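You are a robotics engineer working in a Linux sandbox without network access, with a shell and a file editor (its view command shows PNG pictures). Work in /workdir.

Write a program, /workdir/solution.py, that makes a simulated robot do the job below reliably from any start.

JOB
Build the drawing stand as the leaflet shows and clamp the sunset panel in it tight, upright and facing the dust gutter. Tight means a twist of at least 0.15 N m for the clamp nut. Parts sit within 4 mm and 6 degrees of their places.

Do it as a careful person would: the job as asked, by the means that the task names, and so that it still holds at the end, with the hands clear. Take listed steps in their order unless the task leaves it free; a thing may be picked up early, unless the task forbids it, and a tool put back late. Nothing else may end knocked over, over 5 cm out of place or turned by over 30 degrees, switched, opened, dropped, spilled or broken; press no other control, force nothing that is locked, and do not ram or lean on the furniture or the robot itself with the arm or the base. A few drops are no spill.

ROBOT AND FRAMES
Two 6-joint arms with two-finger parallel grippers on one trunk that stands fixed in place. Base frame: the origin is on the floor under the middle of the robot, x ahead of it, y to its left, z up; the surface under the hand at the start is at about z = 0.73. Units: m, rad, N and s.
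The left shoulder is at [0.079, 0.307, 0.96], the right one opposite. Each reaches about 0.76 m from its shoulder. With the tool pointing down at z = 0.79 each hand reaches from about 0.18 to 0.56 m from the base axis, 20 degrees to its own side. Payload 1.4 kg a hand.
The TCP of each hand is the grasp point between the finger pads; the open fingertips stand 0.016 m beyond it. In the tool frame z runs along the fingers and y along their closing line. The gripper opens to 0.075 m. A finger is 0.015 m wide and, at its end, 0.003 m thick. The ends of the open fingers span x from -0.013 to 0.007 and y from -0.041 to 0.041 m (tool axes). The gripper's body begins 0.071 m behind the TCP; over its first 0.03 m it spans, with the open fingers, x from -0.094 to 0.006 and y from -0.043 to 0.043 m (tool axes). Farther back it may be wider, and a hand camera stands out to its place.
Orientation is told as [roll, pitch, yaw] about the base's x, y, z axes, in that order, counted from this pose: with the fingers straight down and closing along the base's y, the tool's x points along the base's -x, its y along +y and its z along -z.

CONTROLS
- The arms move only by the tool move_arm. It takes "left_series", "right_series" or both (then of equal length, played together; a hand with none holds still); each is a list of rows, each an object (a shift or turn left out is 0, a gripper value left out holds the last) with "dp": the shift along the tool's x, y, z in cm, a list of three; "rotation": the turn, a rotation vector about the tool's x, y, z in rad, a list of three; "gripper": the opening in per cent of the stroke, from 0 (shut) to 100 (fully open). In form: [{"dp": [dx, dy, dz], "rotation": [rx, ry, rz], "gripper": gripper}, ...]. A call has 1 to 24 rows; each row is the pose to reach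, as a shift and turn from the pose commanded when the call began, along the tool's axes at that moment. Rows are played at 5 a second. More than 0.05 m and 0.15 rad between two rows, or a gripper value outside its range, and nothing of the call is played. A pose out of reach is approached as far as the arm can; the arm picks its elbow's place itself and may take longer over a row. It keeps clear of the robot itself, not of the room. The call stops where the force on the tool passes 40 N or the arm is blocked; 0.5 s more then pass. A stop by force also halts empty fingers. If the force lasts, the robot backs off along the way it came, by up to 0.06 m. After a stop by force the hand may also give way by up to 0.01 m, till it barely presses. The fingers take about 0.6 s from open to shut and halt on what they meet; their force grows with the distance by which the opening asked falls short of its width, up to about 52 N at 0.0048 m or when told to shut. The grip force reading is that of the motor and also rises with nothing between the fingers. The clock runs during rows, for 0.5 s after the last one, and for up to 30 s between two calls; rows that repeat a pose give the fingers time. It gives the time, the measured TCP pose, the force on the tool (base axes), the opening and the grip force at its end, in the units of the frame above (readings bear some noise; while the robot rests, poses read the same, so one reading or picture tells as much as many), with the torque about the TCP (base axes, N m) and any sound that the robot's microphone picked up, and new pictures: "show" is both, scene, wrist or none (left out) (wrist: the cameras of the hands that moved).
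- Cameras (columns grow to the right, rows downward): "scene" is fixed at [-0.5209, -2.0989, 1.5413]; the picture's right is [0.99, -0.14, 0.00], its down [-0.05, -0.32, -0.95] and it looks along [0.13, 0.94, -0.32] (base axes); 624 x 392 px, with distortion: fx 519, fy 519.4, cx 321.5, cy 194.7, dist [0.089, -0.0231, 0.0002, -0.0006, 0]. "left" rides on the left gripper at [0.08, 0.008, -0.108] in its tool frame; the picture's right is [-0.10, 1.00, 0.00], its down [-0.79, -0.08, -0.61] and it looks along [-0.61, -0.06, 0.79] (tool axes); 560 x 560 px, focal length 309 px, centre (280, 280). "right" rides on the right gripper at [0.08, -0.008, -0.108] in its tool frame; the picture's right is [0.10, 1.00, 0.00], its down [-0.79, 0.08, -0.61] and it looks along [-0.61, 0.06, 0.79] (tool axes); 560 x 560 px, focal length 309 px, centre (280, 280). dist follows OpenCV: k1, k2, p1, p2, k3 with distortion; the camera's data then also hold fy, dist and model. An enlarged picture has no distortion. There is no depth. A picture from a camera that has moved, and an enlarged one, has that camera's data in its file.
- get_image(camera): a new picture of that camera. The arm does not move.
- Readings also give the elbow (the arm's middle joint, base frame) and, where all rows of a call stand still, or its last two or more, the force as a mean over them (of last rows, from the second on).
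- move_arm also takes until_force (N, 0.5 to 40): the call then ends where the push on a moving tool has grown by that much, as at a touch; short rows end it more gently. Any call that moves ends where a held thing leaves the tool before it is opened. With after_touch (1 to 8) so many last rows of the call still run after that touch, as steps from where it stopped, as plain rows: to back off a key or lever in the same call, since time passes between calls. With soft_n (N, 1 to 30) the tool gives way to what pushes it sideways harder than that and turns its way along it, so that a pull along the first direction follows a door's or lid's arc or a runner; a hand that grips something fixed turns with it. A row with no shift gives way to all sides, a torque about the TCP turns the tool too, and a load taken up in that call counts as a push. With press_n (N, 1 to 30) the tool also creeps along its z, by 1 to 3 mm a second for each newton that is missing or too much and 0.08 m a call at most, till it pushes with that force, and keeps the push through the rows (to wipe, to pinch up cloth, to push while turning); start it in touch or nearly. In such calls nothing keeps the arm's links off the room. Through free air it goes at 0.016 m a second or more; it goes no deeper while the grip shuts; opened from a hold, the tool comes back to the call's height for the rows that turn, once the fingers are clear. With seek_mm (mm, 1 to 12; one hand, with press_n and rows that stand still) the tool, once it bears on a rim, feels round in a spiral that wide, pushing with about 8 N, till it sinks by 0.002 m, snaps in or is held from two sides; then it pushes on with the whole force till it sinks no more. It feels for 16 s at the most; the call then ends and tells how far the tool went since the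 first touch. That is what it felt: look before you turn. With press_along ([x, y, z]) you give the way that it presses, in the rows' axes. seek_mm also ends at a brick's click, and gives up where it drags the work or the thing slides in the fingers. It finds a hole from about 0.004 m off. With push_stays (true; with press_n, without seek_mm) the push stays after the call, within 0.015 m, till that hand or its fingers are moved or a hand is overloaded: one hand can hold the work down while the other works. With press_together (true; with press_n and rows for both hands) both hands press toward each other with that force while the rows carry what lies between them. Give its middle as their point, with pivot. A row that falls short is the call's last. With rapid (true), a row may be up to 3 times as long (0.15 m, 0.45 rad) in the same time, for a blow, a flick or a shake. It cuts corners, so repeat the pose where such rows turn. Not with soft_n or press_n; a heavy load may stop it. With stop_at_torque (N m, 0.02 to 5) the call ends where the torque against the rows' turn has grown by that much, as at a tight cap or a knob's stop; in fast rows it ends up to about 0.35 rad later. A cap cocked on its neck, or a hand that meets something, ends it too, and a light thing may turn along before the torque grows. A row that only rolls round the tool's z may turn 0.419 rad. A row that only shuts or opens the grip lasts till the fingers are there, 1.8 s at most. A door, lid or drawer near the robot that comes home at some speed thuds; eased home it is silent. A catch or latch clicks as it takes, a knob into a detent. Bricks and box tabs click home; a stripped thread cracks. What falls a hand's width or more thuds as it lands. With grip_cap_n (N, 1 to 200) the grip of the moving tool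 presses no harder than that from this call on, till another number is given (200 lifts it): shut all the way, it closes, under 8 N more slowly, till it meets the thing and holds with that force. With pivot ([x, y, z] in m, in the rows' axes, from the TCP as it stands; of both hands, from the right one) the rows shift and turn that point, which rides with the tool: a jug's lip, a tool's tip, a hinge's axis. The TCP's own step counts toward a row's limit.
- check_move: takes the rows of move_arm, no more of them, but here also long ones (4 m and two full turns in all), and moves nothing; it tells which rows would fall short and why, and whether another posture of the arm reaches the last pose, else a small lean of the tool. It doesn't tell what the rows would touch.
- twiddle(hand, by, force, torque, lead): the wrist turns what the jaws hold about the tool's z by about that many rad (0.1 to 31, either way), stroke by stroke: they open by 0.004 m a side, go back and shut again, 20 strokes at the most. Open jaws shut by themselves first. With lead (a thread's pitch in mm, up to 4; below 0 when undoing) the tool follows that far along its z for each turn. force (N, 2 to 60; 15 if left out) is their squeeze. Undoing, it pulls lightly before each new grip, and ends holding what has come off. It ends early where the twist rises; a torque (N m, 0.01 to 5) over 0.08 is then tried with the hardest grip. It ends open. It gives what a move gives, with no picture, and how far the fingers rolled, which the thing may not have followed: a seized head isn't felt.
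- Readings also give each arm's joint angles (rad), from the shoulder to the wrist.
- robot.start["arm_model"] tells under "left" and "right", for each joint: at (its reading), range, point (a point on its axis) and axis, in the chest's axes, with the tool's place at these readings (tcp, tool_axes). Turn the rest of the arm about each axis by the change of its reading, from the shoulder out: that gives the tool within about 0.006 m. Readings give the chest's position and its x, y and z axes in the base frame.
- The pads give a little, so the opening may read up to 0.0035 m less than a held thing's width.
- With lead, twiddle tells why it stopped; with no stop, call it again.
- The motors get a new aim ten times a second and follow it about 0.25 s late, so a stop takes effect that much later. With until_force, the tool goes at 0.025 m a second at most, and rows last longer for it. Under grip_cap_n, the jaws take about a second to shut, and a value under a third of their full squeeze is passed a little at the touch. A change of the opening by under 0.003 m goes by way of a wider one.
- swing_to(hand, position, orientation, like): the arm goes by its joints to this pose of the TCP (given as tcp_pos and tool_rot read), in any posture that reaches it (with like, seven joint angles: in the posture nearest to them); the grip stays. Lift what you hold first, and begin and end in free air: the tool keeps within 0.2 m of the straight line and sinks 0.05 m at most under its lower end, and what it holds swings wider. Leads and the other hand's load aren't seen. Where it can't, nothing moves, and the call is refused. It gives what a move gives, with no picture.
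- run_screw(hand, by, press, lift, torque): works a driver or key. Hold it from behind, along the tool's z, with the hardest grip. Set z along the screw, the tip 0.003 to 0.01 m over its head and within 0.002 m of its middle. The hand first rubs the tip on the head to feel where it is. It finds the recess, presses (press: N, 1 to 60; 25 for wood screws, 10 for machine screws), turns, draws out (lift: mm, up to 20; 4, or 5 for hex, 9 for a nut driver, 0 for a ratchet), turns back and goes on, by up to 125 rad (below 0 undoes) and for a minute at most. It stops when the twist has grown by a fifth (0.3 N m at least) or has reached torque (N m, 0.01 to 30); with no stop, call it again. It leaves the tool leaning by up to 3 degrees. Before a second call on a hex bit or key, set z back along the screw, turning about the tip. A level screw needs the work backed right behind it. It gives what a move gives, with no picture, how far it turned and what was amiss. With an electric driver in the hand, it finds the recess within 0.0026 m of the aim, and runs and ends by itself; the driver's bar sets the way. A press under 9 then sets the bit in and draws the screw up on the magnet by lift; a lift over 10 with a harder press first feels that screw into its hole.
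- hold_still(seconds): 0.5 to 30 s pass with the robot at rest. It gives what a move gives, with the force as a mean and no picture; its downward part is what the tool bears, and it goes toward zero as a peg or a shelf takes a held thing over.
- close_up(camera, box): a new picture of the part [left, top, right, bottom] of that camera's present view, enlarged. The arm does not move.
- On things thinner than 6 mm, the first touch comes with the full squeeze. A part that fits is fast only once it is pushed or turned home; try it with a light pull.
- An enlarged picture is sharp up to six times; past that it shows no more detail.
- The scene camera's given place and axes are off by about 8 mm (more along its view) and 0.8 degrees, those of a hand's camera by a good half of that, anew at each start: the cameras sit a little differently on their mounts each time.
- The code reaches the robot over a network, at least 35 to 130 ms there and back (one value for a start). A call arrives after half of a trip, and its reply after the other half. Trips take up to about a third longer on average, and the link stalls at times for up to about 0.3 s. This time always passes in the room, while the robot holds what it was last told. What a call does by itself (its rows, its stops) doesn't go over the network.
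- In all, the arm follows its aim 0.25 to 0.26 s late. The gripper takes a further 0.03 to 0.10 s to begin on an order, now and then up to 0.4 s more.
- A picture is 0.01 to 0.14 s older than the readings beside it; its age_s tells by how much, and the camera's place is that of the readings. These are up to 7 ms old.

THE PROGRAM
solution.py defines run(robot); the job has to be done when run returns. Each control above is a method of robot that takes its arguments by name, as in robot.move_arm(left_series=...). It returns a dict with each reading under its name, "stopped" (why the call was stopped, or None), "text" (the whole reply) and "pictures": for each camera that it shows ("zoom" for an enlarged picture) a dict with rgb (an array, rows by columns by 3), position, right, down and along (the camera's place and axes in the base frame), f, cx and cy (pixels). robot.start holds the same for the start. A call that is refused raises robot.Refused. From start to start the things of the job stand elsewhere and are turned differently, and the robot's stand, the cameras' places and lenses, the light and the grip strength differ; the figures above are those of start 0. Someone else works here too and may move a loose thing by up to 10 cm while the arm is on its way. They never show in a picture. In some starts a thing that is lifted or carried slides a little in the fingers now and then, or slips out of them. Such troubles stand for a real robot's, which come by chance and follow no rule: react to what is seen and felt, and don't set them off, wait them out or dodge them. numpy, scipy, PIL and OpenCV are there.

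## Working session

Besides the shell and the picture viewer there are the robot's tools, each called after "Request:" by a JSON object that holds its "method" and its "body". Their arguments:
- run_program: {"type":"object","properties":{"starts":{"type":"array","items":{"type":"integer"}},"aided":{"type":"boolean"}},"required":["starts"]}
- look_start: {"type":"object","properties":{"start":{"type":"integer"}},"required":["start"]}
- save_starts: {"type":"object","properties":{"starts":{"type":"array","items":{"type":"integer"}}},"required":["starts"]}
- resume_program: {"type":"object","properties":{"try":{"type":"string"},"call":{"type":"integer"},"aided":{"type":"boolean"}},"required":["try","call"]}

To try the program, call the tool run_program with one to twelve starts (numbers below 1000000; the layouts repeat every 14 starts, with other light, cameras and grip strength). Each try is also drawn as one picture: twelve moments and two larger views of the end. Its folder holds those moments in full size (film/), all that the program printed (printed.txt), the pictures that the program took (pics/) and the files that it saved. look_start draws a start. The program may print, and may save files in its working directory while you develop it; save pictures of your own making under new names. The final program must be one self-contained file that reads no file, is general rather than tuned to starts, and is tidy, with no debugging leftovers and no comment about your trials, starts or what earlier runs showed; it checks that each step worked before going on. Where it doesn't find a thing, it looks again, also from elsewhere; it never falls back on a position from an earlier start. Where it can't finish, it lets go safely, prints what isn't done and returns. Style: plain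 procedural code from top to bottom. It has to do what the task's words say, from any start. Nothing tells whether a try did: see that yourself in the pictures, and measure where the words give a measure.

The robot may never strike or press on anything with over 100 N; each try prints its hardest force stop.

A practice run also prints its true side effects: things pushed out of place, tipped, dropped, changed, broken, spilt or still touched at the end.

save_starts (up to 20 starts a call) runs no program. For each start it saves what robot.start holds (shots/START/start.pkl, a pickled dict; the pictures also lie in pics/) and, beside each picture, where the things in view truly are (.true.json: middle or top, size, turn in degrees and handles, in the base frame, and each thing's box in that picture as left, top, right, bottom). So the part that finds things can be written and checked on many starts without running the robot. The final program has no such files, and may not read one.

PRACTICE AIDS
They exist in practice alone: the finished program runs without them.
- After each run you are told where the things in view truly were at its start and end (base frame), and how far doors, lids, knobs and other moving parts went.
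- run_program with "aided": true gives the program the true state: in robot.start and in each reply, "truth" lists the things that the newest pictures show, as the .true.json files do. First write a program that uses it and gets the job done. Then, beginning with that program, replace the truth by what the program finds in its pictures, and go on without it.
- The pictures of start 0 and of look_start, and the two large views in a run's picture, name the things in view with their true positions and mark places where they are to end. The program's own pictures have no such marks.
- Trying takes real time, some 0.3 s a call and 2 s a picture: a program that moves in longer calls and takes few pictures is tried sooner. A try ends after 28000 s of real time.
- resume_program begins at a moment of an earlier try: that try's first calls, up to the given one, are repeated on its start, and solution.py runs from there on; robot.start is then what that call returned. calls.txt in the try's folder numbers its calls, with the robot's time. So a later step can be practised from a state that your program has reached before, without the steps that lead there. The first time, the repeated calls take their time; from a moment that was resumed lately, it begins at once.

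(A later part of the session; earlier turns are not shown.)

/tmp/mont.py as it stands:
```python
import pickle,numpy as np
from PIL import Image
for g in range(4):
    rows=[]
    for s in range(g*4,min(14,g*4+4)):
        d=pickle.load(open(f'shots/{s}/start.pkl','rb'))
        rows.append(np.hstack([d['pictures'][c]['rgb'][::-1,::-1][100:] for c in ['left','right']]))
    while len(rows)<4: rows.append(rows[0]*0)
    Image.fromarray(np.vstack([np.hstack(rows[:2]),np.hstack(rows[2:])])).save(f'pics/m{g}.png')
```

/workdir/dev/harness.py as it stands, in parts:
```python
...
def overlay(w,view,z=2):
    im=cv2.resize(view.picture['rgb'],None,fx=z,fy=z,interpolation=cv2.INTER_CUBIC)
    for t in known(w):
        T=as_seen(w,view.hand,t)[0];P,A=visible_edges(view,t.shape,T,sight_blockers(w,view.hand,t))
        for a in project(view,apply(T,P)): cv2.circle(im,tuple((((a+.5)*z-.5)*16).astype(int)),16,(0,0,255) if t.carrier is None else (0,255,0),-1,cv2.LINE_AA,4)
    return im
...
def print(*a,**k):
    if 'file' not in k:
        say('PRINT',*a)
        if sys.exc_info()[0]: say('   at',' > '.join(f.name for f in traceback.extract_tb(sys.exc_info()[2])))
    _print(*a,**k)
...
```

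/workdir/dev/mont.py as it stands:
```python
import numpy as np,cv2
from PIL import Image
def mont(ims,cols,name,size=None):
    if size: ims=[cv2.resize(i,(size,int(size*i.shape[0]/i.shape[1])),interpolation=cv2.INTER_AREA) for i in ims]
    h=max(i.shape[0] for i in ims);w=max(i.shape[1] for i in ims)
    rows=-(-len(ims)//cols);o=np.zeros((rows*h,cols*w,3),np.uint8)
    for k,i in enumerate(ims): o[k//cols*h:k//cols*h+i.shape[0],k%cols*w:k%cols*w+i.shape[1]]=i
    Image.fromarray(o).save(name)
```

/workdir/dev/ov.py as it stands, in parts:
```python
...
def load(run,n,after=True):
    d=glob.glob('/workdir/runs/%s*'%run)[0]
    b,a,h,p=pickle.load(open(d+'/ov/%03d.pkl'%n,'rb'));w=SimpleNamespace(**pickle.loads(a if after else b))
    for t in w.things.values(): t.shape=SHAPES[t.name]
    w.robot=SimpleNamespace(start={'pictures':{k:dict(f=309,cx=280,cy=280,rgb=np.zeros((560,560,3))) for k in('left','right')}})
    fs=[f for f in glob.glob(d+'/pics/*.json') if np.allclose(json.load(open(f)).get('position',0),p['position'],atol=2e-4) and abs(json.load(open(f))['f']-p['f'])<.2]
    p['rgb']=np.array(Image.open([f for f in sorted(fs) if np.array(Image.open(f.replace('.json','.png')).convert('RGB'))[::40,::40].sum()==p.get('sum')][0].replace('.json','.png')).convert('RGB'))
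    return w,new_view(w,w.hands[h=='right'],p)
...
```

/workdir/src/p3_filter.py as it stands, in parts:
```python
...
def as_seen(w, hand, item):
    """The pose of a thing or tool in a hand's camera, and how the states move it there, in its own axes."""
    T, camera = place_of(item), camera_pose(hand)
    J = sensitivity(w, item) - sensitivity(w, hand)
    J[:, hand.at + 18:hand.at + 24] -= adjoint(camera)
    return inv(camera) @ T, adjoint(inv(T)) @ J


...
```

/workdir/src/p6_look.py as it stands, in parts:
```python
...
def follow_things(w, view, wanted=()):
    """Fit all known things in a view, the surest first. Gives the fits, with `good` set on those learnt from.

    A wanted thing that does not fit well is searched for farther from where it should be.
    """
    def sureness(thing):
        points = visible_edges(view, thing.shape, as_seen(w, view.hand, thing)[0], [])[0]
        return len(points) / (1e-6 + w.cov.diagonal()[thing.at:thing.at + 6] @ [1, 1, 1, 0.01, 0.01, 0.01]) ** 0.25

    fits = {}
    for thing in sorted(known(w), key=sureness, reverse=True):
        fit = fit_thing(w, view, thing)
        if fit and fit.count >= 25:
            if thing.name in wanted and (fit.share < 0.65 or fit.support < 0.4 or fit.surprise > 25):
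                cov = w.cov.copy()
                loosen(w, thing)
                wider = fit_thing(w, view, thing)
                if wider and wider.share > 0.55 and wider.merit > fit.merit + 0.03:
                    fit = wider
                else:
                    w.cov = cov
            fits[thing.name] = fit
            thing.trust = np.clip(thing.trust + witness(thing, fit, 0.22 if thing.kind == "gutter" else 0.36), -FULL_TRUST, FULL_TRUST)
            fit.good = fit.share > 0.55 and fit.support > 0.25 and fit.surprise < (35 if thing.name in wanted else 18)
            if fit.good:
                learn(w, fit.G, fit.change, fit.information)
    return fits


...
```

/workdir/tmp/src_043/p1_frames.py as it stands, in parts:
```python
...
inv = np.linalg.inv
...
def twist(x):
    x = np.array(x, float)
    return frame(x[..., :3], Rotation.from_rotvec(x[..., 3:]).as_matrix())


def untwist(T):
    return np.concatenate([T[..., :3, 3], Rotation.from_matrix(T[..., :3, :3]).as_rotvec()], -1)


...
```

```bash
cd /workdir; sed -n '/^654 /,/^708 /p' runs/046_start27/dev.txt | cut -c1-200; cat dev/ov.py; ls runs/046_start27/; ls runs/046_start27/pics | tail -5
```

```text
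654  mv l8 p[343.1 -15.5 878.8] F[ 0.9 -0.7 -2.7] M[0.11, -0.05, 0.01] w5.6 g50   
654 BIAS [-0.2  1.5 -0.9  0.   0.  -8.2]
655  mv l15 p[337.1 -13.5 871.3] F[ 0.5 -0.8 -1.9] M[0.1, -0.01, 0.05] w5.6 g50   
656 LOOK l f309 gutter 78,74/3/56 panel 89,66/0/37 ledge 86,75/1/38 !post1 38,39/5/39
657 LOOK r f557 ledge 98,97/0/154 panel 86,68/7/146 base 100,91/0/26 board 60,45/2/33 gutter 100,85/1/72
658  mv l8 p[336.1 -14.7 871.6] F[-0.8  0.9 -1.3] M[0.13, -0.02, 0.02] w5.6 g50   
659  mv l8 p[337.2 -14.9 872.7] F[ 0.8 -0.5 -3.2] M[0.08, -0.03, 0.02] w5.6 g50   
660 LOOK l f309 gutter 87,78/2/57 panel 87,66/0/39 ledge 82,76/1/39 post1 75,50/6/40
661 LOOK r f559 ledge 99,97/5/152 panel 70,75/7/142 base 100,91/0/27 board 56,33/3/32 gutter 98,85/1/72
662  mv l24 p[335.2 -15.6 870.6] F[ 0.5 -0.1 -1.4] M[0.13, -0.01, 0.0] w5.6 g50   
663  mv l24 p[335.5 -16.2 868.7] F[-0.1  0.9  1. ] M[0.17, 0.01, -0.02] w5.6 g50   
664  mv l24 p[349.   -8.3 867.5] F[ 1.  -0.3  3.2] M[0.04, 0.06, -0.06] w5.6 g50   
664 lowered [-1.3  4.7 15.4 -1.2  4.7 15.5]
665 LOOK l f309 gutter 85,76/3/35 ledge 85,74/1/41 panel 96,66/0/26
666 LOOK r f572 ledge 100,97/1/156 panel 91,91/2/169 base 100,91/0/23 board 90,72/0/30 gutter 100,83/1/64
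666 stuck [ 1.1  6.4 16.5  1.2  6.4 16.6]
667  mv l7 p[349.2  -9.2 868.5] F[ 0.9  0.2 -2. ] M[0.14, 0.04, -0.03] w5.6 g50   
668  mv l8 p[348.9  -9.8 873.7] F[ 0.7 -0.6 -4.1] M[0.04, -0.02, -0.03] w5.6 g50   
669  mv l13 p[336.8 -14.7 869.9] F[ 0.4  0.5 -0.4] M[0.09, 0.0, 0.0] w5.6 g50   
670  mv l8 p[338.5 -15.1 870.8] F[-1.   0.5 -0.6] M[0.15, -0.04, -0.01] w5.6 g50   
671  mv l8 p[337.3 -15.  870.6] F[ 1.2 -0.7 -3.6] M[0.1, 0.0, -0.01] w5.6 g50   
672 LOOK l f309 gutter 91,80/4/58 panel 91,66/0/37 ledge 73,54/0/38 post1 92,50/4/39
673 LOOK r f560 ledge 97,95/4/145 panel 74,70/11/143 base 100,90/0/24 board 56,33/3/32 gutter 100,85/1/73
674  mv l8 p[338.  -15.  871.9] F[0.5 0.1 0.3] M[0.15, 0.0, 0.02] w5.6 g50   
675 LOOK l f309 gutter 72,68/1/55 panel 88,66/0/34 ledge 85,73/1/40 post1 76,50/9/39
676 LOOK r f559 ledge 99,97/5/156 panel 80,81/12/142 base 100,90/0/26 !board 54,33/4/33 gutter 100,85/1/72
677  mv l8 p[338.  -14.6 871.1] F[ 0.1  0.2 -1.6] M[0.1, -0.01, -0.01] w5.6 g50   
678 LOOK l f309 gutter 73,68/1/57 panel 89,66/0/37 ledge 65,56/0/38 post1 76,75/5/39
679 LOOK r f559 ledge 98,97/7/153 panel 80,65/0/141 base 100,90/0/24 !board 23,24/0/34 gutter 100,85/2/72
680  mv l24 p[334.1 -14.6 869.9] F[-0.5  0.2 -0.3] M[0.13, 0.04, -0.02] w5.6 g50   
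681  mv l24 p[334.4 -14.5 868.8] F[ 0.3  0.  -3.4] M[0.1, -0.06, 0.03] w5.6 g50   
682  mv l24 p[348.7  -6.1 868. ] F[1.1 0.  1.6] M[0.06, 0.03, -0.01] w5.6 g50   
682 lowered [-2.   4.3 15.6 -1.9  4.3 15.7]
683 LOOK l f309 gutter 76,70/4/38 ledge 63,50/1/44 panel 84,66/2/26
684 LOOK r f573 ledge 98,97/2/151 panel 92,86/4/169 board 66,52/1/30 gutter 100,80/4/62
684 stuck [ 0.5  7.3 16.1  0.7  7.3 16.3]
685  mv l7 p[349.   -6.6 868.9] F[-0.7  1.3 -0.4] M[0.11, -0.03, -0.01] w5.6 g50   
686  mv l8 p[348.9  -6.7 872.8] F[ 0.  -0.6 -3.1] M[0.11, 0.01, -0.01] w5.6 g50   
687  mv r2 p[277.  -80.1 996.4] F[-1.6 -2.2 -2.2] M[0.02, -0.03, 0.0] w74.4 g0   
688  mv l13 p[335.8 -12.9 871.1] F[ 0.3  0.4 -1.4] M[0.14, 0.01, -0.02] w5.6 g50   
689 LOOK l f309 gutter 86,80/5/58 panel 95,66/0/43 ledge 82,72/1/35 !post1 48,48/5/41
690 LOOK r f536 ledge 100,97/2/149 panel 79,75/1/173 rail 92,82/2/53 base 94,95/0/71 gutter 98,94/0/119 !block 18,13/1/43
691  mv l24 p[333.4 -14.6 869.3] F[ 1.  -1.1 -2.8] M[0.12, -0.01, -0.04] w5.6 g50   
692  mv l24 p[334.2 -14.9 868.7] F[ 1.2 -0.7 -3.8] M[0.07, -0.05, 0.01] w5.6 g50   
693  mv l24 p[348.1  -6.9 867.7] F[ 0.8 -1.2  2.3] M[0.03, 0.02, -0.03] w5.6 g50   
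693 lowered [-0.9  4.7 15.5 -0.8  4.7 15.6]
694 LOOK l f309 gutter 77,70/0/35 ledge 87,78/1/41 panel 84,66/0/26
695 LOOK r f566 ledge 99,97/2/174 base 100,94/0/40 gutter 99,93/1/103 panel 82,84/2/162 !block 0,6/0/29
695 stuck [ 0.5  6.1 15.6  0.7  6.1 15.8]
696  mv l7 p[348.3  -8.4 868.5] F[-0.6  0.8 -1.3] M[0.14, -0.01, 0.01] w5.6 g50   
697  mv l8 p[348.3  -8.6 873.9] F[-0.2 -1.1 -4.1] M[0.12, -0.01, 0.03] w5.6 g50   
698  mv l13 p[336.3 -14.5 871. ] F[ 0.2  0.5 -2.2] M[0.11, -0.03, -0.02] w5.6 g50   
699  mv l8 p[336.9 -13.4 871.4] F[ 0.6 -0.4 -2.3] M[0.09, -0.02, 0.01] w5.6 g50   
700 LOOK l f309 gutter 71,66/4/59 panel 86,66/1/36 !post1 87,75/20/41 ledge 75,61/0/40
701 LOOK r f536 ledge 93,90/5/172 panel 82,78/8/175 rail 87,75/9/55 base 92,95/0/71 gutter 97,89/0/119 !block 18,13/0/43
702  mv l24 p[333.3 -13.5 868.9] F[ 0.6 -0.2 -3.1] M[0.12, 0.0, -0.04] w5.6 g49   
703  mv l24 p[334.5 -13.9 868.9] F[ 0.8 -0.3 -2.2] M[0.09, -0.04, -0.05] w5.6 g50   
704  mv l24 p[348.9  -6.2 867.8] F[-1.4  0.2  2.3] M[0.1, -0.01, -0.01] w5.6 g50   
704 lowered [-1.2  5.  15.8 -1.1  5.  16. ]
705 LOOK l f309 gutter 82,76/0/35 ledge 70,59/0/40 !post1 38,41/5/31 panel 73,66/0/26
706 LOOK r f568 ledge 99,97/3/174 base 100,94/0/39 gutter 98,92/1/99 panel 86,91/2/161 !board 48,19/0/25
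706 stuck [ 0.1  6.1 15.4  0.2  6.1 15.6]
707  mv l7 p[349.6  -6.8 868.8] F[-0.1  0.4  0. ] M[0.1, 0.03, 0.02] w5.6 g50   
708  mv l8 p[349.3  -7.2 874.7] F[ 0.3 -0.2 -0.8] M[0.12, 0.05, -0.04] w5.6 g50   
# ov.py RUN n1 n2 ... [-c cols] [-s size] [-raw]: overlays of pictures
from common import *
from PIL import Image
exec(open('/workdir/dev/harness.py').read().split('def overlay')[1].split('def dump')[0].join(['def overlay','']))
def load(run,n,after=True):
    d=glob.glob('/workdir/runs/%s*'%run)[0]
    b,a,h,p=pickle.load(open(d+'/ov/%03d.pkl'%n,'rb'));w=SimpleNamespace(**pickle.loads(a if after else b))
    for t in w.things.values(): t.shape=SHAPES[t.name]
    w.robot=SimpleNamespace(start={'pictures':{k:dict(f=309,cx=280,cy=280,rgb=np.zeros((560,560,3))) for k in('left','right')}})
    fs=[f for f in glob.glob(d+'/pics/*.json') if np.allclose(json.load(open(f)).get('position',0),p['position'],atol=2e-4) and abs(json.load(open(f))['f']-p['f'])<.2]
    p['rgb']=np.array(Image.open([f for f in sorted(fs) if np.array(Image.open(f.replace('.json','.png')).convert('RGB'))[::40,::40].sum()==p.get('sum')][0].replace('.json','.png')).convert('RGB'))
    return w,new_view(w,w.hands[h=='right'],p)
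if __name__=='__main__':
    a=sys.argv[2:];o={'-c':2,'-s':800}
    raw='-raw' in a
    if raw:a.remove('-raw')
    for k in o:
        if k in a: i=a.index(k);o[k]=int(a[i+1]);del a[i:i+2]
    ims=[]
    for n in a:
        w,v=load(sys.argv[1],int(n));im=cv2.resize(v.picture['rgb'],None,fx=2,fy=2,interpolation=cv2.INTER_CUBIC) if raw else overlay(w,v)
        cv2.putText(im,n,(10,40),0,1.3,(255,0,0),3);ims.append(im)
    mont(ims,o['-c'],'/workdir/tmp/a.png',o['-s'])
calls.txt
ck_506.pkl
dev.txt
film
film.png
ov
pics
printed.txt
solution.py
795_zoom.png
799_left.json
799_left.png
800_zoom.json
800_zoom.png
```

```bash
cd /workdir/dev; OMP_NUM_THREADS=1 python ov.py 046_start27 676 684 675 701 -c 2 -s 900
```

```text
(no output)
```

View /workdir/tmp/a.png

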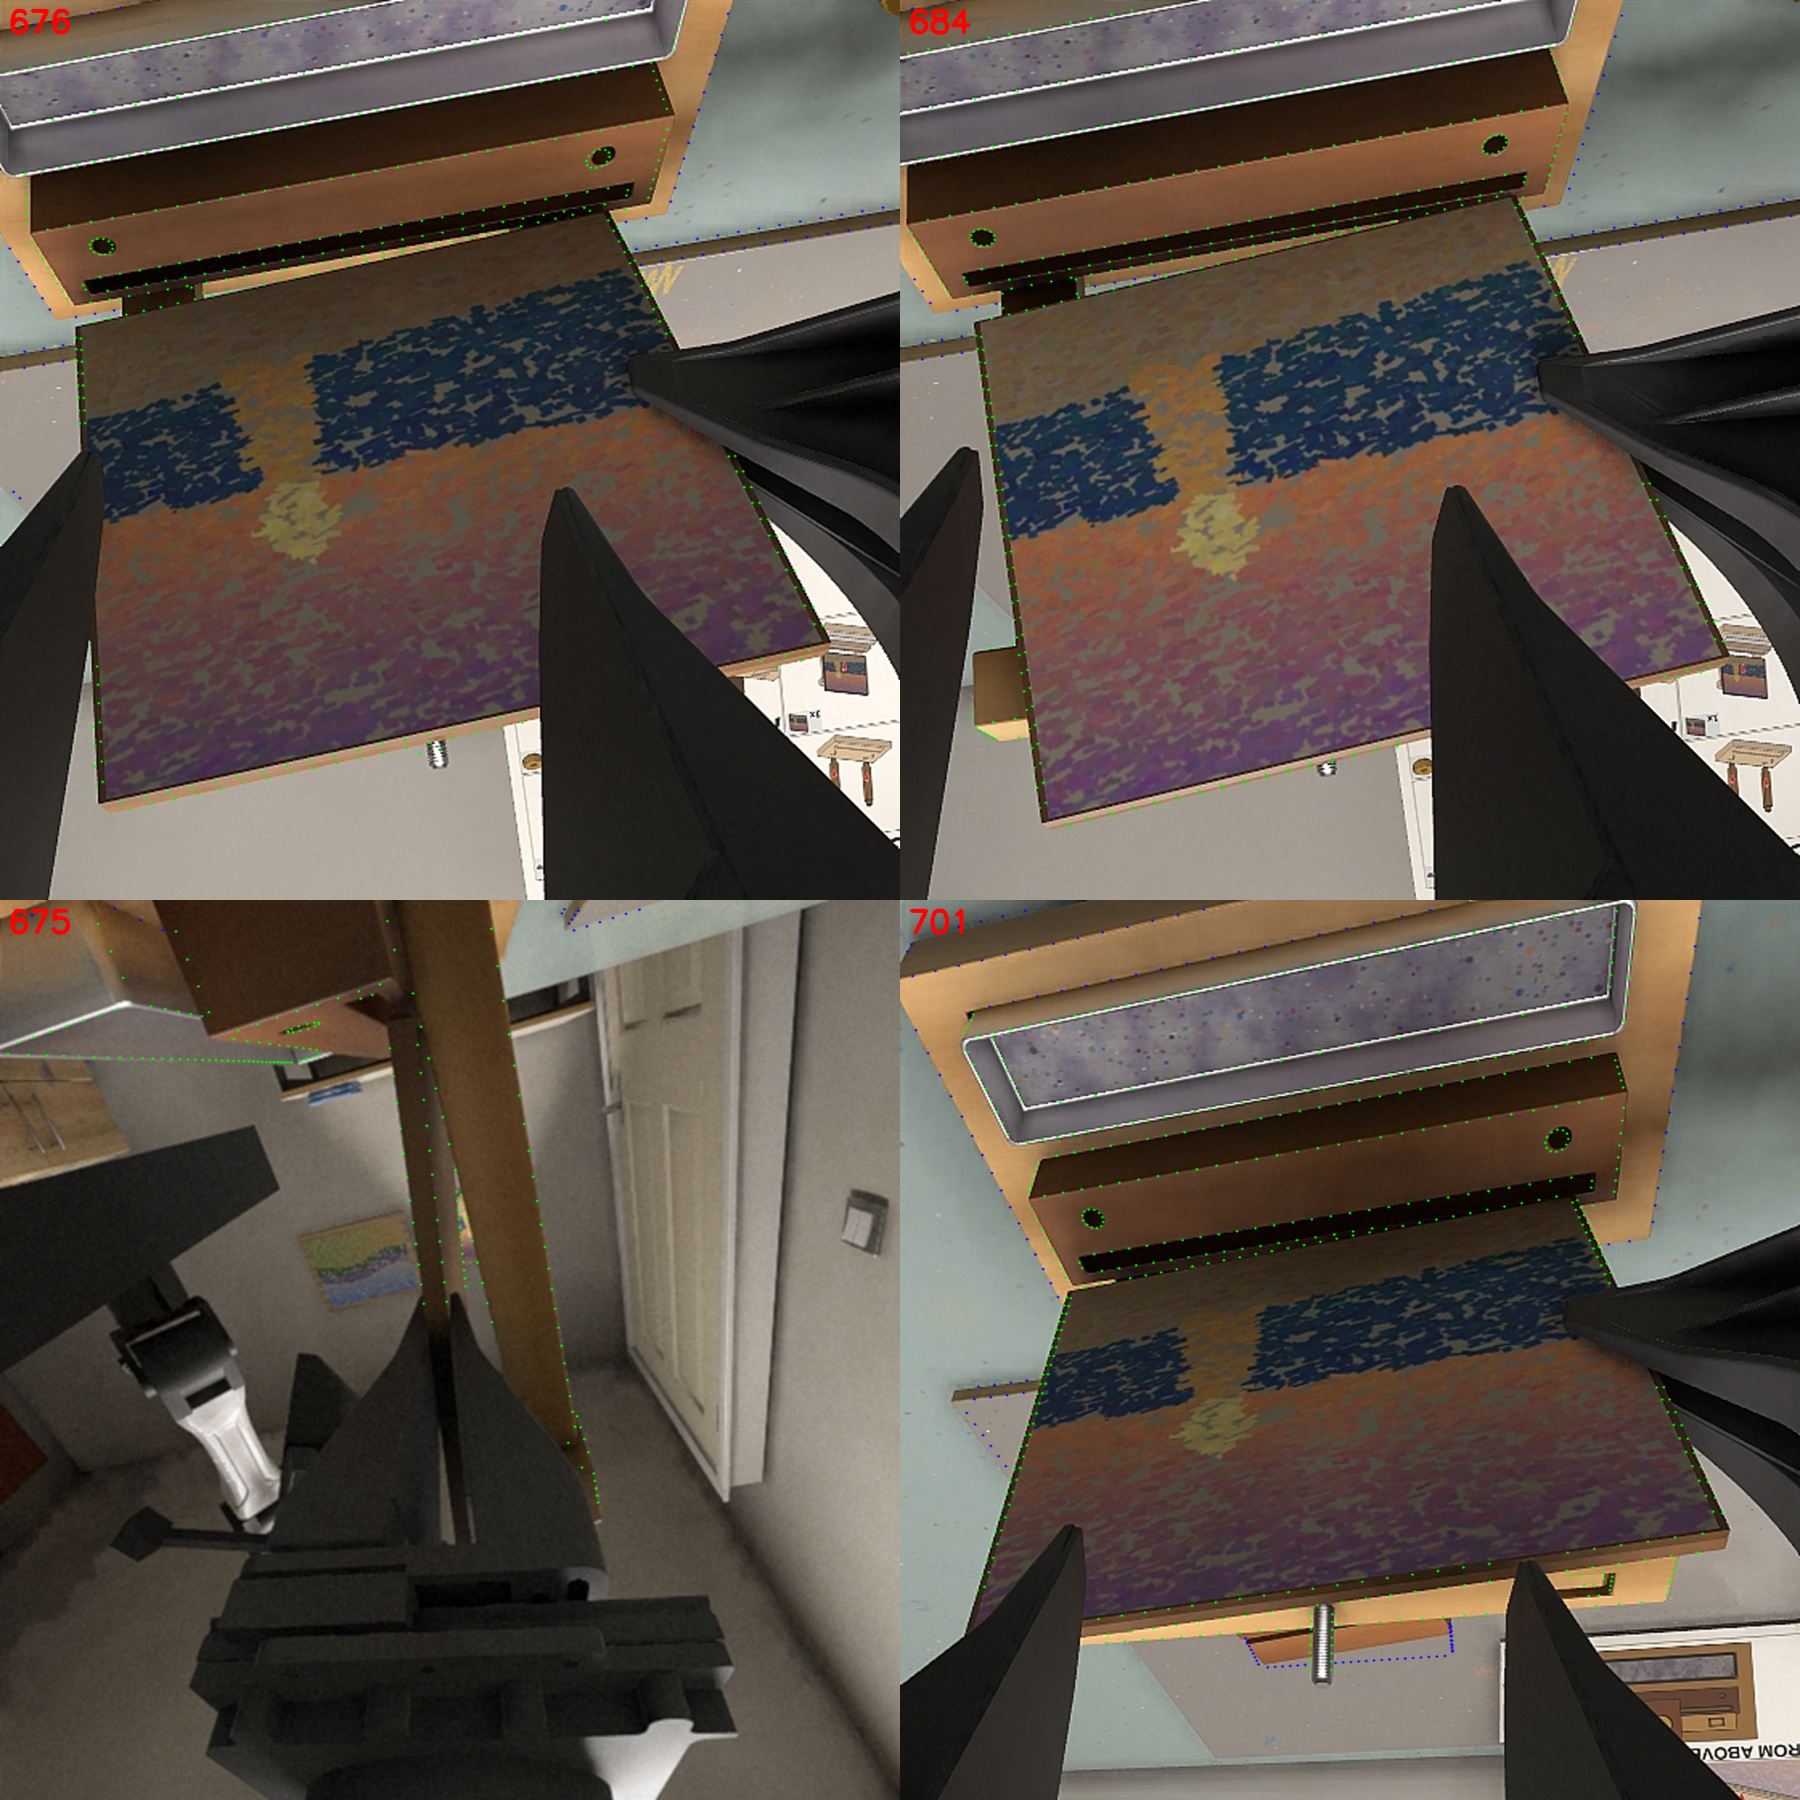

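```bash
cd /workdir/dev; OMP_NUM_THREADS=1 python - <<'E'
from ov import *
ims=[]
for n,box in((675,(170,0,310,140)),(683,(170,0,310,140)),(676,(300,50,440,190)),(684,(300,50,440,190))):
    w,v=load('046_start27',n);im=overlay(w,v,6)
    s=v.size/560
    x0,y0,x1,y1=[int(6*s*b) for b in box]
    ims.append((255*(im[y0:y1,x0:x1]/255)**.6).astype(np.uint8))
mont(ims,2,'/workdir/tmp/a.png',800)
E
```

```text
(no output)
```

View /workdir/tmp/a.png

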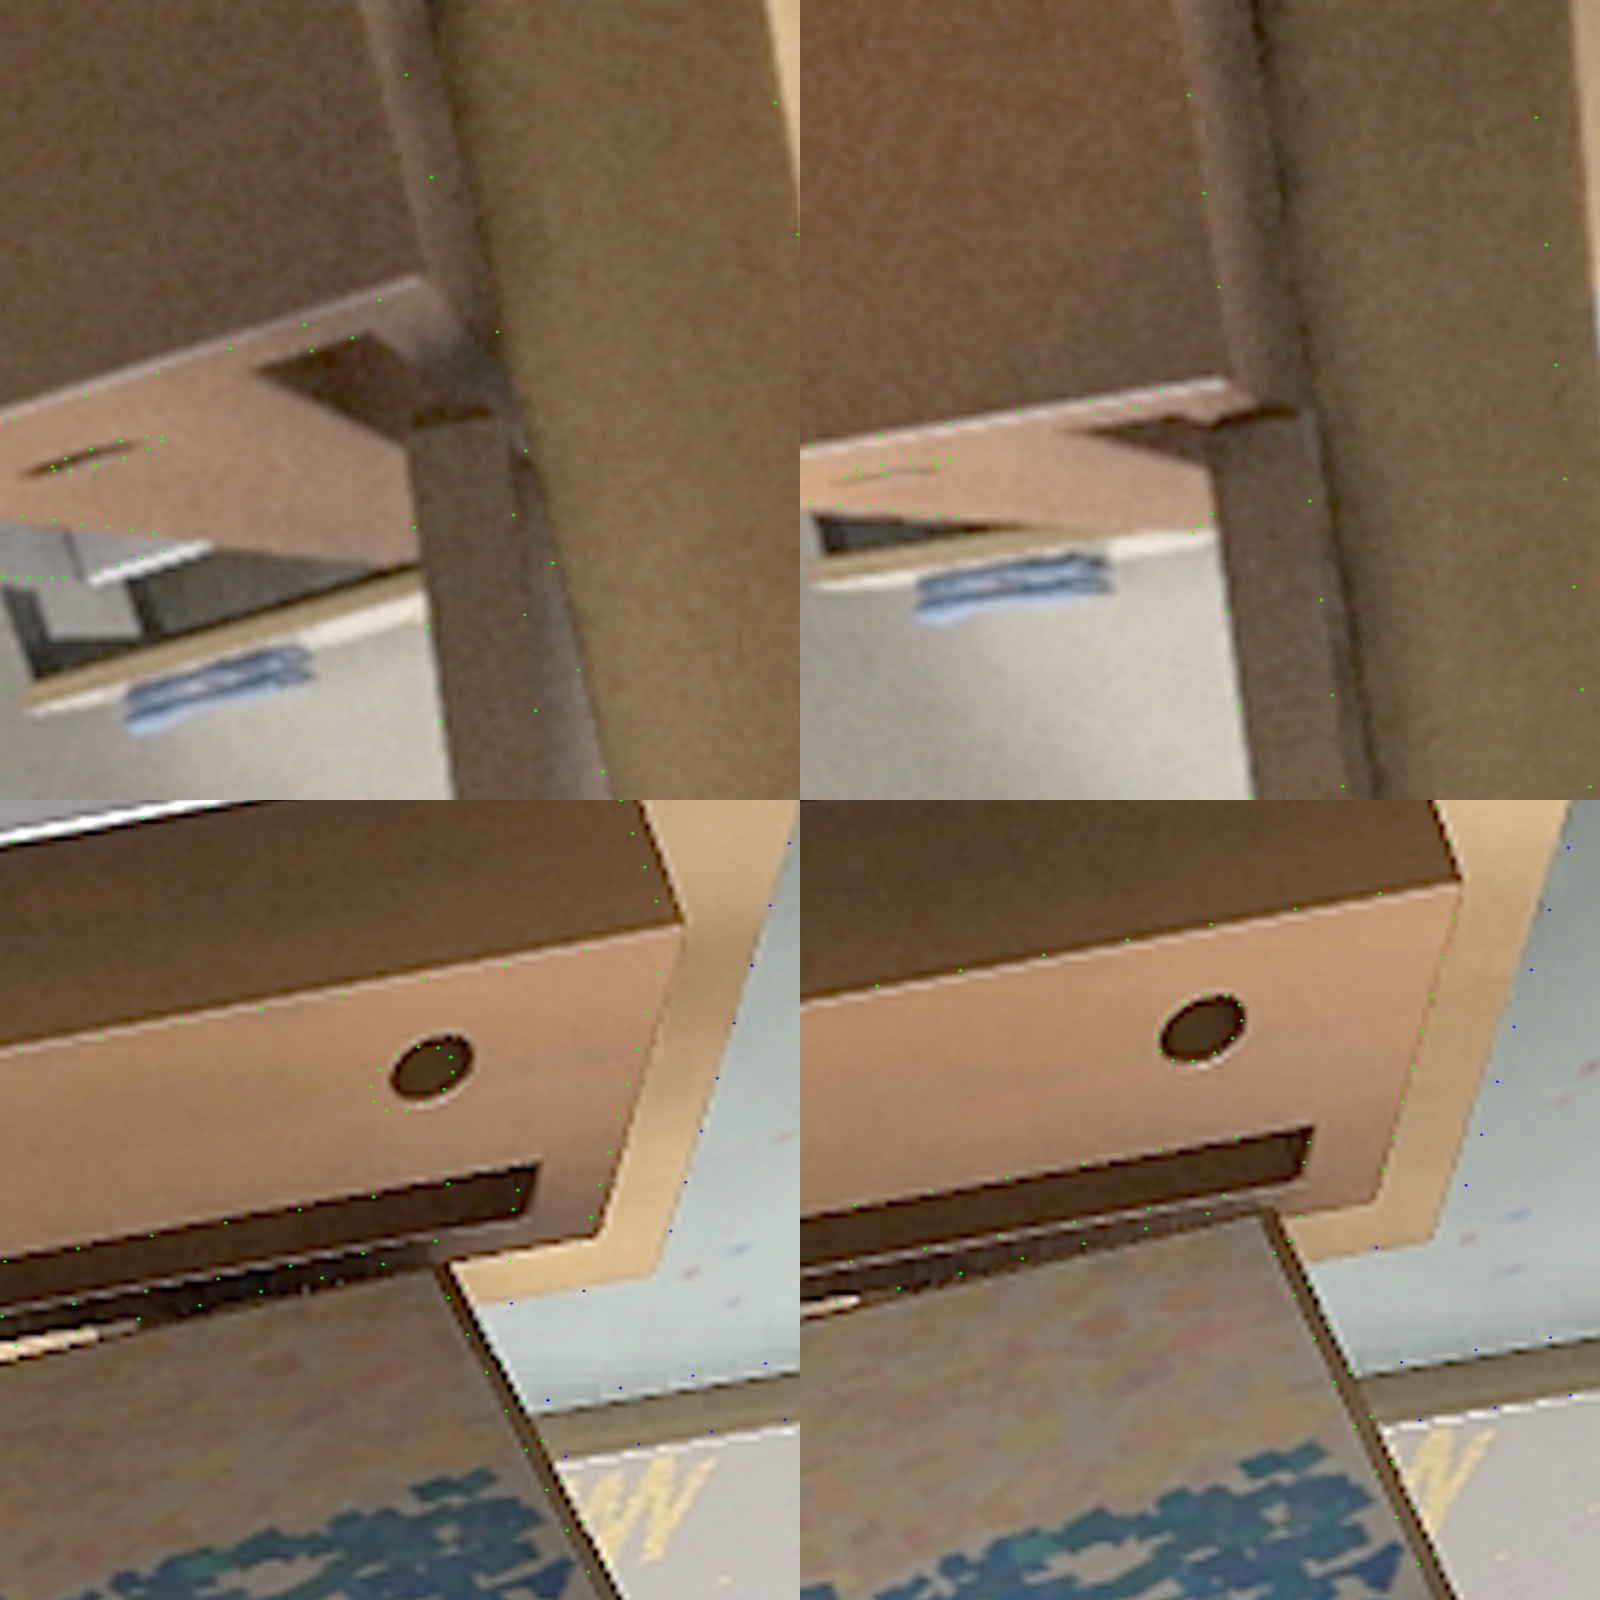

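```bash
cd /workdir; cat src/p3_filter.py
```

```text
# ---------------------------------------------------------------- what is known, and how surely
# A hand has 24 states: the place of its root, its joints' zeros, their play, and its camera's mount.
# A thing has 6: its pose, in the frame of what carries it (a hand, another thing, or None for the room).
# The trust in a thing's pose falls below zero when pictures that should show it there do not.

ROOT_DOUBT = [0.002, 0.002, 0.002, 0.005, 0.007, 0.002]
ZERO_DOUBT = [0.012, 0.012, 0.012, 0.055, 0.035, 0.04]
PLAY_DOUBT = np.array([0.0026, 0.0016, 0.0016, 0.003, 0.003, 0.003])
PLAY_RENEWAL = np.array([1.5, 0.2, 0.1, 0.05, 0.05, 0.05])
MOUNT_DOUBT = [0.005, 0.005, 0.005, 0.006, 0.006, 0.006]
FULL_TRUST = 0.5
ROOT_OFFSET = shift(z=0.005) @ turn(Y, -0.006)


def read_pose(reading, name):
    return frame(reading[name + "_tcp_pos"], Rotation.from_euler("xyz", reading[name + "_tool_rot"]).as_matrix()) @ DOWN


def picture_pose(picture):
    axes = np.c_[picture["right"], picture["down"], picture["along"]]
    return frame(picture["position"], Rotation.from_matrix(axes).as_matrix())


def new_world(robot):
    start, hands, things = robot.start, [], {}
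    for name, side in (("left", 1), ("right", -1)):
        shoulder, tool = shift(0.06, 0.3 * side, 0.96), read_pose(start, name)
        mount = inv(tool) @ picture_pose(start["pictures"][name])
        hands.append(SimpleNamespace(
            name=name, side=side, at=24 * len(hands), shoulder=shoulder, root=shoulder @ ROOT_OFFSET,
            zero=np.zeros(6), play=np.zeros(6), given_mount=mount, mount=mount, aim=tool, sees_fingers=False,
            joints=solve_chain(shoulder, tool)[0], width=start[name + "_grip_width"]))
    for name, form in SHAPES.items():
        things[name] = SimpleNamespace(name=name, kind=name.split()[0], shape=form, at=48 + 6 * len(things),
                                       pose=None, carrier=None, trust=0.0, grips_tried=[], seat=None, sits=False)
    doubt = np.r_[np.tile(np.r_[ROOT_DOUBT, ZERO_DOUBT, PLAY_DOUBT, MOUNT_DOUBT], 2), np.ones(6 * len(things))]
    return SimpleNamespace(robot=robot, reading=start, hands=hands, things=things, cov=np.diag(doubt ** 2),
                           random=np.random.default_rng(0), nut_twist=0.0)


def known(w):
    return [thing for thing in w.things.values() if is_known(thing)]


def is_known(item):
    return item is None or is_hand(item) or (item.pose is not None and is_known(item.carrier))


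def other_hand(w, hand):
    return w.hands[hand is w.hands[0]]


def is_hand(carrier):
    return hasattr(carrier, "joints")


def place_of(item):
    """The pose in the room of a thing, of a hand's tool, or of the room itself (None)."""
    if item is None:
        return np.eye(4)
    return tool_pose(item) if is_hand(item) else place_of(item.carrier) @ item.pose


def sensitivity(w, item):
    """How the states move a thing or a tool, as twists in the room's frame."""
    if item is None:
        return np.zeros((6, len(w.cov)))
    if is_hand(item):
        J = sensitivity(w, None)
        axes = np.array([adjoint(F)[:, 3 + axis] for F, axis in zip(true_chain(item), JOINT_AXES)]).T
        J[:, item.at:item.at + 18] = np.c_[adjoint(item.root), axes @ zero_effects(chain(np.eye(4), item.joints)), axes]
    else:
        J = sensitivity(w, item.carrier)
        J[:, item.at:item.at + 6] = adjoint(place_of(item))
    return J


def as_seen(w, hand, item):
    """The pose of a thing or tool in a hand's camera, and how the states move it there, in its own axes."""
    T, camera = place_of(item), camera_pose(hand)
    J = sensitivity(w, item) - sensitivity(w, hand)
    J[:, hand.at + 18:hand.at + 24] -= adjoint(camera)
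    return inv(camera) @ T, adjoint(inv(T)) @ J


def learn(w, G, change, information):
    """Kalman step: a measurement with this information has changed the estimate of G times the states."""
    gain = w.cov @ G.T
    spread = G @ gain
    step = gain @ np.linalg.solve(spread, change)
    w.cov = w.cov - gain @ np.linalg.solve(np.eye(len(G)) + information @ spread, information) @ gain.T
    w.cov = (w.cov + w.cov.T) / 2
    for hand in w.hands:
        root, zero, play, mount = step[hand.at:hand.at + 24].reshape(4, 6)
        hand.root, hand.mount = hand.root @ twist(root), hand.mount @ twist(mount)
        hand.zero, hand.play = hand.zero + zero, hand.play + play
    for thing in known(w):
        thing.pose = thing.pose @ twist(step[thing.at:thing.at + 6])


def add_doubt(w, thing, doubt, about=None):
    """The thing may have moved by about this much, in the frame `about` (else the room's axes at its middle)."""
    T = place_of(thing)
    if about is None:
        about = frame(apply(T, thing.shape.bounds.mean(1)[None])[0])
    A = adjoint(inv(T) @ about) * doubt
    w.cov[thing.at:thing.at + 6, thing.at:thing.at + 6] += A @ A.T


def assume(w, thing, carrier, T, doubt, about=None):
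    """Start afresh with a thing: it is at T in the room and moves with the carrier."""
    thing.carrier, thing.pose, thing.trust = carrier, inv(place_of(carrier)) @ T, FULL_TRUST
    w.cov[thing.at:thing.at + 6] = w.cov[:, thing.at:thing.at + 6] = 0
    add_doubt(w, thing, doubt, about)


def note_joints(w, hand, joints):
    """Take in an arm's joint readings; a joint that has moved settles anew within its play."""
    moved = abs(joints - hand.joints).sum()
    keep = np.exp(-moved / 1.5 - PLAY_RENEWAL * min(moved / 0.02, 1))
    play = slice(hand.at + 12, hand.at + 18)
    w.cov[play] *= keep[:, None]
    w.cov[:, play] *= keep
    w.cov[play, play] += np.diag((1 - keep ** 2) * PLAY_DOUBT ** 2)
    hand.joints, hand.play = joints, hand.play * keep


def recall(w, postures):
    """Set the arms, in thought only, to these joint readings."""
    for hand, joints in zip(w.hands, postures):
        note_joints(w, hand, joints)


def snapshot(w):
    return w.cov.copy(), [(item, dict(vars(item))) for item in (*w.hands, *w.things.values())]


def roll_back(w, state):
    w.cov = state[0].copy()
    for item, values in state[1]:
        vars(item).update(values)
```

```bash
cd /workdir/dev; cat common.py | head -30; cat > t_res.py <<'E'
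from ov import *
def replay(run,n,wanted):
    w,v=load(run,n,False)
    got={}
    import common
    g=follow_things.__globals__
    _ft=g['fit_thing']
    def ft(w,view,t):
        f=_ft(w,view,t)
        if f: f.T=as_seen(w,view.hand,t)[0]@twist(f.change);f.prior=np.sqrt((f.G@w.cov@f.G.T).diagonal())
        return f
    g['fit_thing']=ft
    fits=follow_things(w,v,wanted);g['fit_thing']=_ft
    print('==',n)
    for k,f in fits.items():
        r=untwist(inv(as_seen(w,v.hand,w.things[k])[0])@f.T)
        print(k,f.good,'sh %.2f su %.0f'%(f.share,f.surprise),'chg',f.change*1e3,'prior',f.prior*1e3,'sig',np.sqrt(inv(f.information+np.eye(6)).diagonal())*1e3,'res',r*1e3,'chi %.0f'%(r@f.information@r))
if __name__=='__main__':
    np.set_printoptions(precision=1,suppress=True,linewidth=250)
    for n in sys.argv[2:]: replay(sys.argv[1],int(n),['panel','base'])
E
OMP_NUM_THREADS=1 python t_res.py 046_start27 672 673 675 676 678 679
```

```text
import glob,pickle,sys,time,json,copy
import numpy as np
np.set_printoptions(precision=2,suppress=True,linewidth=170)
for f in sorted(glob.glob('/workdir/src/[pq][0-9]*.py')): exec(compile(open(f).read(),f,'exec'))
from mont import mont
def true_pose(t):
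    n=t['name'];c=np.array(t['centre']);yaw=np.radians(t['yaw'])
    if n=='stand post': return frame(c)@turn(Z,yaw)@turn(X,PI/2)
    T=frame(c)@turn(Z,yaw)@shift(z=-t['size'][2]/2)
    if n=='drawing board': T=T@shift(y=-.245);T[2,3]=.73
    return T
NAMES={'stand base':'base','head rail':'rail','grooved ledge':'ledge','dust gutter':'gutter','sunset panel':'panel','panel clamp':'clamp','clamp nut':'nut','slotted block':'block','drawing board':'board'}
def truth_poses(truth):
    out={};k=1
    for t in truth:
        if t['name']=='stand post': out['post %d'%k]=true_pose(t);k+=1
        elif t['name'] in NAMES: out[NAMES[t['name']]]=true_pose(t)
    P=out['panel'].copy()
    P[2,3]=.739;out.setdefault('block',P@shift(y=-.002));P=P.copy();P[2,3]=.73;out.setdefault('board',P@shift(-.2,.023-.245))
    return out
def survey(s):
    return pickle.load(open(glob.glob('/workdir/runs/01[01]_start%d/log.pkl'%s)[0],'rb'))
def overlay(w,view,z=2,things=None,box=None):
    im=cv2.resize(view.picture['rgb'],None,fx=z,fy=z,interpolation=cv2.INTER_CUBIC)
    for t in things or known(w):
        T=as_seen(w,view.hand,t)[0];P,A=visible_edges(view,t.shape,T,sight_blockers(w,view.hand,t))
        for a in project(view,apply(T,P)): cv2.circle(im,tuple((((a+.5)*z-.5)*16).astype(int)),14,(0,0,255),-1,cv2.LINE_AA,4)
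    if box is not None: im=im[max(0,box[1]*z):box[3]*z,max(0,box[0]*z):box[2]*z]
    return im
def ck(run,tag):
== 672
gutter True sh 0.91 su 4 chg [ 1.1 -1.3  1.5  0.7 -2.1 -3.5] prior [0.9 1.6 1.  4.7 3.7 4.9] sig [3.3 1.6 0.5 8.2 2.1 6.7] res [ 1.1 -0.9 -0.2  0.  -0.1 -2.8] chi 1
panel True sh 0.92 su 0 chg [-0.1  0.2 -0.  -0.   0.2  2.4] prior [0.8 0.4 0.6 2.6 6.2 4. ] sig [   5.4    0.7 1000.    11.2  117.5    2.5] res [ 0.4 -0.  -0.1 -0.3 -0.5  0.1] chi 0
ledge True sh 0.74 su 0 chg [ 0.  -0.   0.1  1.1 -0.1 -0.3] prior [0.7 0.6 0.2 3.  0.9 2.7] sig [ 9.   6.8  0.9 16.6  4.4 60.6] res [ 1.2 -0.9 -0.2  1.1 -0.1 -3. ] chi 1
post 1 True sh 0.92 su 4 chg [-1.2  0.8  0.1 -1.1  0.1  3. ] prior [0.7 0.4 0.2 2.  1.1 3.2] sig [  1.8  12.2   5.4   3.   41.4 999.9] res [ 0.  0.  0. -0.  0. -0.] chi 0
== 673
ledge True sh 0.97 su 4 chg [-1.5 -0.7  0.2  0.7 -0.   5.1] prior [0.9 0.7 0.5 2.2 1.7 3.1] sig [0.2 0.3 0.2 5.3 7.7 8.2] res [-1.3 -0.8  0.4 -1.4  0.1  5.1] chi 196
panel True sh 0.74 su 11 chg [ 1.3  0.3 -0.6 -1.5  1.8  1.1] prior [0.7 0.3 0.7 2.7 6.1 2.5] sig [0.2 0.3 0.2 3.8 1.9 8. ] res [ 0.   0.  -0.   0.1  0.1  1.3] chi 0
base True sh 1.00 su 0 chg [ 1.   0.6 -0.3  2.9 -3.5 -6.3] prior [10.  10.   2.  20.1 20.  80. ] sig [0.4 0.5 0.4 4.9 6.  5.5] res [-0.2 -0.  -0.1  0.9 -3.1 -1.7] chi 1
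board True sh 0.56 su 3 chg [ 0.1  0.3  0.2  0.   0.7 -1.1] prior [0.6 0.4 0.3 0.9 0.9 1.3] sig [251.6 246.6 196.5 922.7 235.1 304.3] res [-0.  0. -0. -0.  0. -0.] chi 0
gutter True sh 1.00 su 1 chg [ 0.3  0.1  0.1 -0.9  3.   1.7] prior [0.7 0.4 0.5 4.8 5.7 5.3] sig [ 1.1  1.3  1.6  7.5 25.4 21.5] res [-0. -0.  0.  0. -0.  0.] chi 0
== 675
gutter True sh 0.73 su 1 chg [ 0.2 -1.  -0.1 -1.1  0.9 -1. ] prior [0.8 1.4 0.7 4.3 3.5 4.5] sig [ 4.   2.   0.6 10.8  2.6  9. ] res [ 1.  -0.9 -0.2 -0.1  0.  -2.9] chi 1
panel True sh 0.88 su 0 chg [-0.1 -0.  -0.   0.1  0.3 -0.3] prior [0.6 0.2 0.6 2.3 6.2 1.6] sig [   6.5    0.9 1000.    14.8  145.9    3.7] res [ 0.3 -0.  -0.1 -0.2 -0.3  0.1] chi 0
ledge True sh 0.85 su 1 chg [ 0.3 -0.5  0.   1.6 -0.2 -1.2] prior [0.7 0.6 0.2 3.1 1.1 2.8] sig [ 3.4  1.9  0.5 11.   4.2 17.2] res [ 1.5 -1.4 -0.2  1.6 -0.2 -4.1] chi 3
post 1 True sh 0.77 su 9 chg [-1.5  1.2  0.2 -1.6  0.1  4. ] prior [0.7 0.4 0.2 2.  1.2 3.2] sig [  1.4  12.2   7.    3.9  55.2 999.9] res [0. 0. 0. 0. 0. 0.] chi 0
== 676
ledge True sh 0.99 su 5 chg [-1.7 -0.9  0.2  0.6 -0.1  5.9] prior [0.9 0.7 0.4 2.3 1.7 3. ] sig [0.2 0.3 0.2 5.2 7.9 8.4] res [-1.2 -0.7  0.3  0.6 -0.   4.5] chi 190
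panel True sh 0.80 su 12 chg [ 1.3  0.1 -0.3 -0.5 -0.2 -0.6] prior [0.6 0.3 0.6 2.4 6.  2.5] sig [0.2 0.3 0.2 3.7 1.8 7.1] res [-0.  0. -0. -0.  0.  0.] chi 0
base True sh 1.00 su 0 chg [ 1.   0.4 -0.2 -0.5 -2.2 -4.8] prior [10.  10.   2.  20.1 20.  80. ] sig [0.3 0.4 0.3 3.8 5.  5.1] res [-0.1 -0.1 -0.   0.2 -2.2 -1.2] chi 1
board False sh 0.55 su 4 chg [ 0.1  0.3  0.2  0.1  0.9 -1.2] prior [0.5 0.4 0.3 0.8 0.9 1.3] sig [1000.   255.8  203.9  950.   280.   362.5] res [ 0.1  0.3  0.2  0.1  0.9 -1.2] chi 5
gutter True sh 1.00 su 1 chg [ 0.2  0.2  0.  -0.1  2.2  1.2] prior [0.6 0.4 0.4 3.8 4.9 5. ] sig [ 1.1  1.4  1.6  7.7 26.4 22.3] res [ 0. -0.  0.  0. -0.  0.] chi 0
== 678
gutter True sh 0.74 su 1 chg [ 0.5 -0.9  0.5 -0.3 -0.2 -1.2] prior [0.8 1.3 0.7 3.7 3.2 4.4] sig [ 4.5  2.2  0.7 11.1  3.1 11.3] res [ 0.6 -0.7 -0.2 -0.6 -0.1 -2. ] chi 1
panel True sh 0.89 su 0 chg [-0.1 -0.  -0.  -0.1  0.4 -0.1] prior [0.6 0.2 0.6 2.2 6.2 1.6] sig [   5.6    0.7 1000.    11.   113.4    2.6] res [ 0.1 -0.  -0.1 -0.1 -0.3  0. ] chi 0
ledge True sh 0.66 su 0 chg [ 0.1 -0.1  0.1  1.5  0.  -0.6] prior [0.7 0.6 0.2 2.9 1.  2.9] sig [ 2.1  3.7  1.3 15.6 12.6 34.4] res [ 0.8 -0.8 -0.1  0.8 -0.1 -2.5] chi 3
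post 1 True sh 0.77 su 5 chg [-0.8  0.7  0.1 -0.8  0.1  2.4] prior [0.6 0.4 0.2 1.9 1.2 3.3] sig [  1.6  12.2   5.5   3.6  51.6 999.9] res [0. 0. 0. 0. 0. 0.] chi 0
== 679
ledge True sh 0.99 su 7 chg [-1.8 -0.9  0.2  0.5  0.   6.1] prior [0.8 0.6 0.4 2.  1.5 2.7] sig [0.2 0.3 0.2 5.2 7.7 8.2] res [-1.2 -0.8  0.3 -1.1  0.7  4.6] chi 183
panel True sh 0.81 su 0 chg [ 2.2 -0.  -0.9 -3.3 -2.9 -5.6] prior [ 12.7   3.8  14.7  30.1 150.1  30.1] sig [0.2 0.3 0.2 2.5 1.2 7.2] res [-0.  0. -0. -0. -0.  0.] chi 0
base True sh 1.00 su 0 chg [ 1.   0.7 -0.4  1.4 -3.1 -6.3] prior [10.  10.   2.  20.1 20.  80. ] sig [0.4 0.5 0.3 4.2 5.5 5.4] res [-0.2 -0.1 -0.1  0.3 -2.4 -1.8] chi 1
board False sh 0.24 su 0 chg [ 0.   0.1  0.1 -0.   0.3 -0.4] prior [0.5 0.4 0.3 0.9 1.  1.4] sig [1000.   253.3  202.6  949.7  232.6  299.2] res [ 0.   0.1  0.1 -0.   0.3 -0.4] chi 0
gutter True sh 1.00 su 2 chg [ 0.3  0.1  0.1 -0.2  2.4  1.8] prior [0.6 0.4 0.4 4.2 5.3 5.2] sig [ 1.1  1.3  1.6  7.3 26.5 22.2] res [ 0. -0.  0.  0. -0.  0.] chi 0
```

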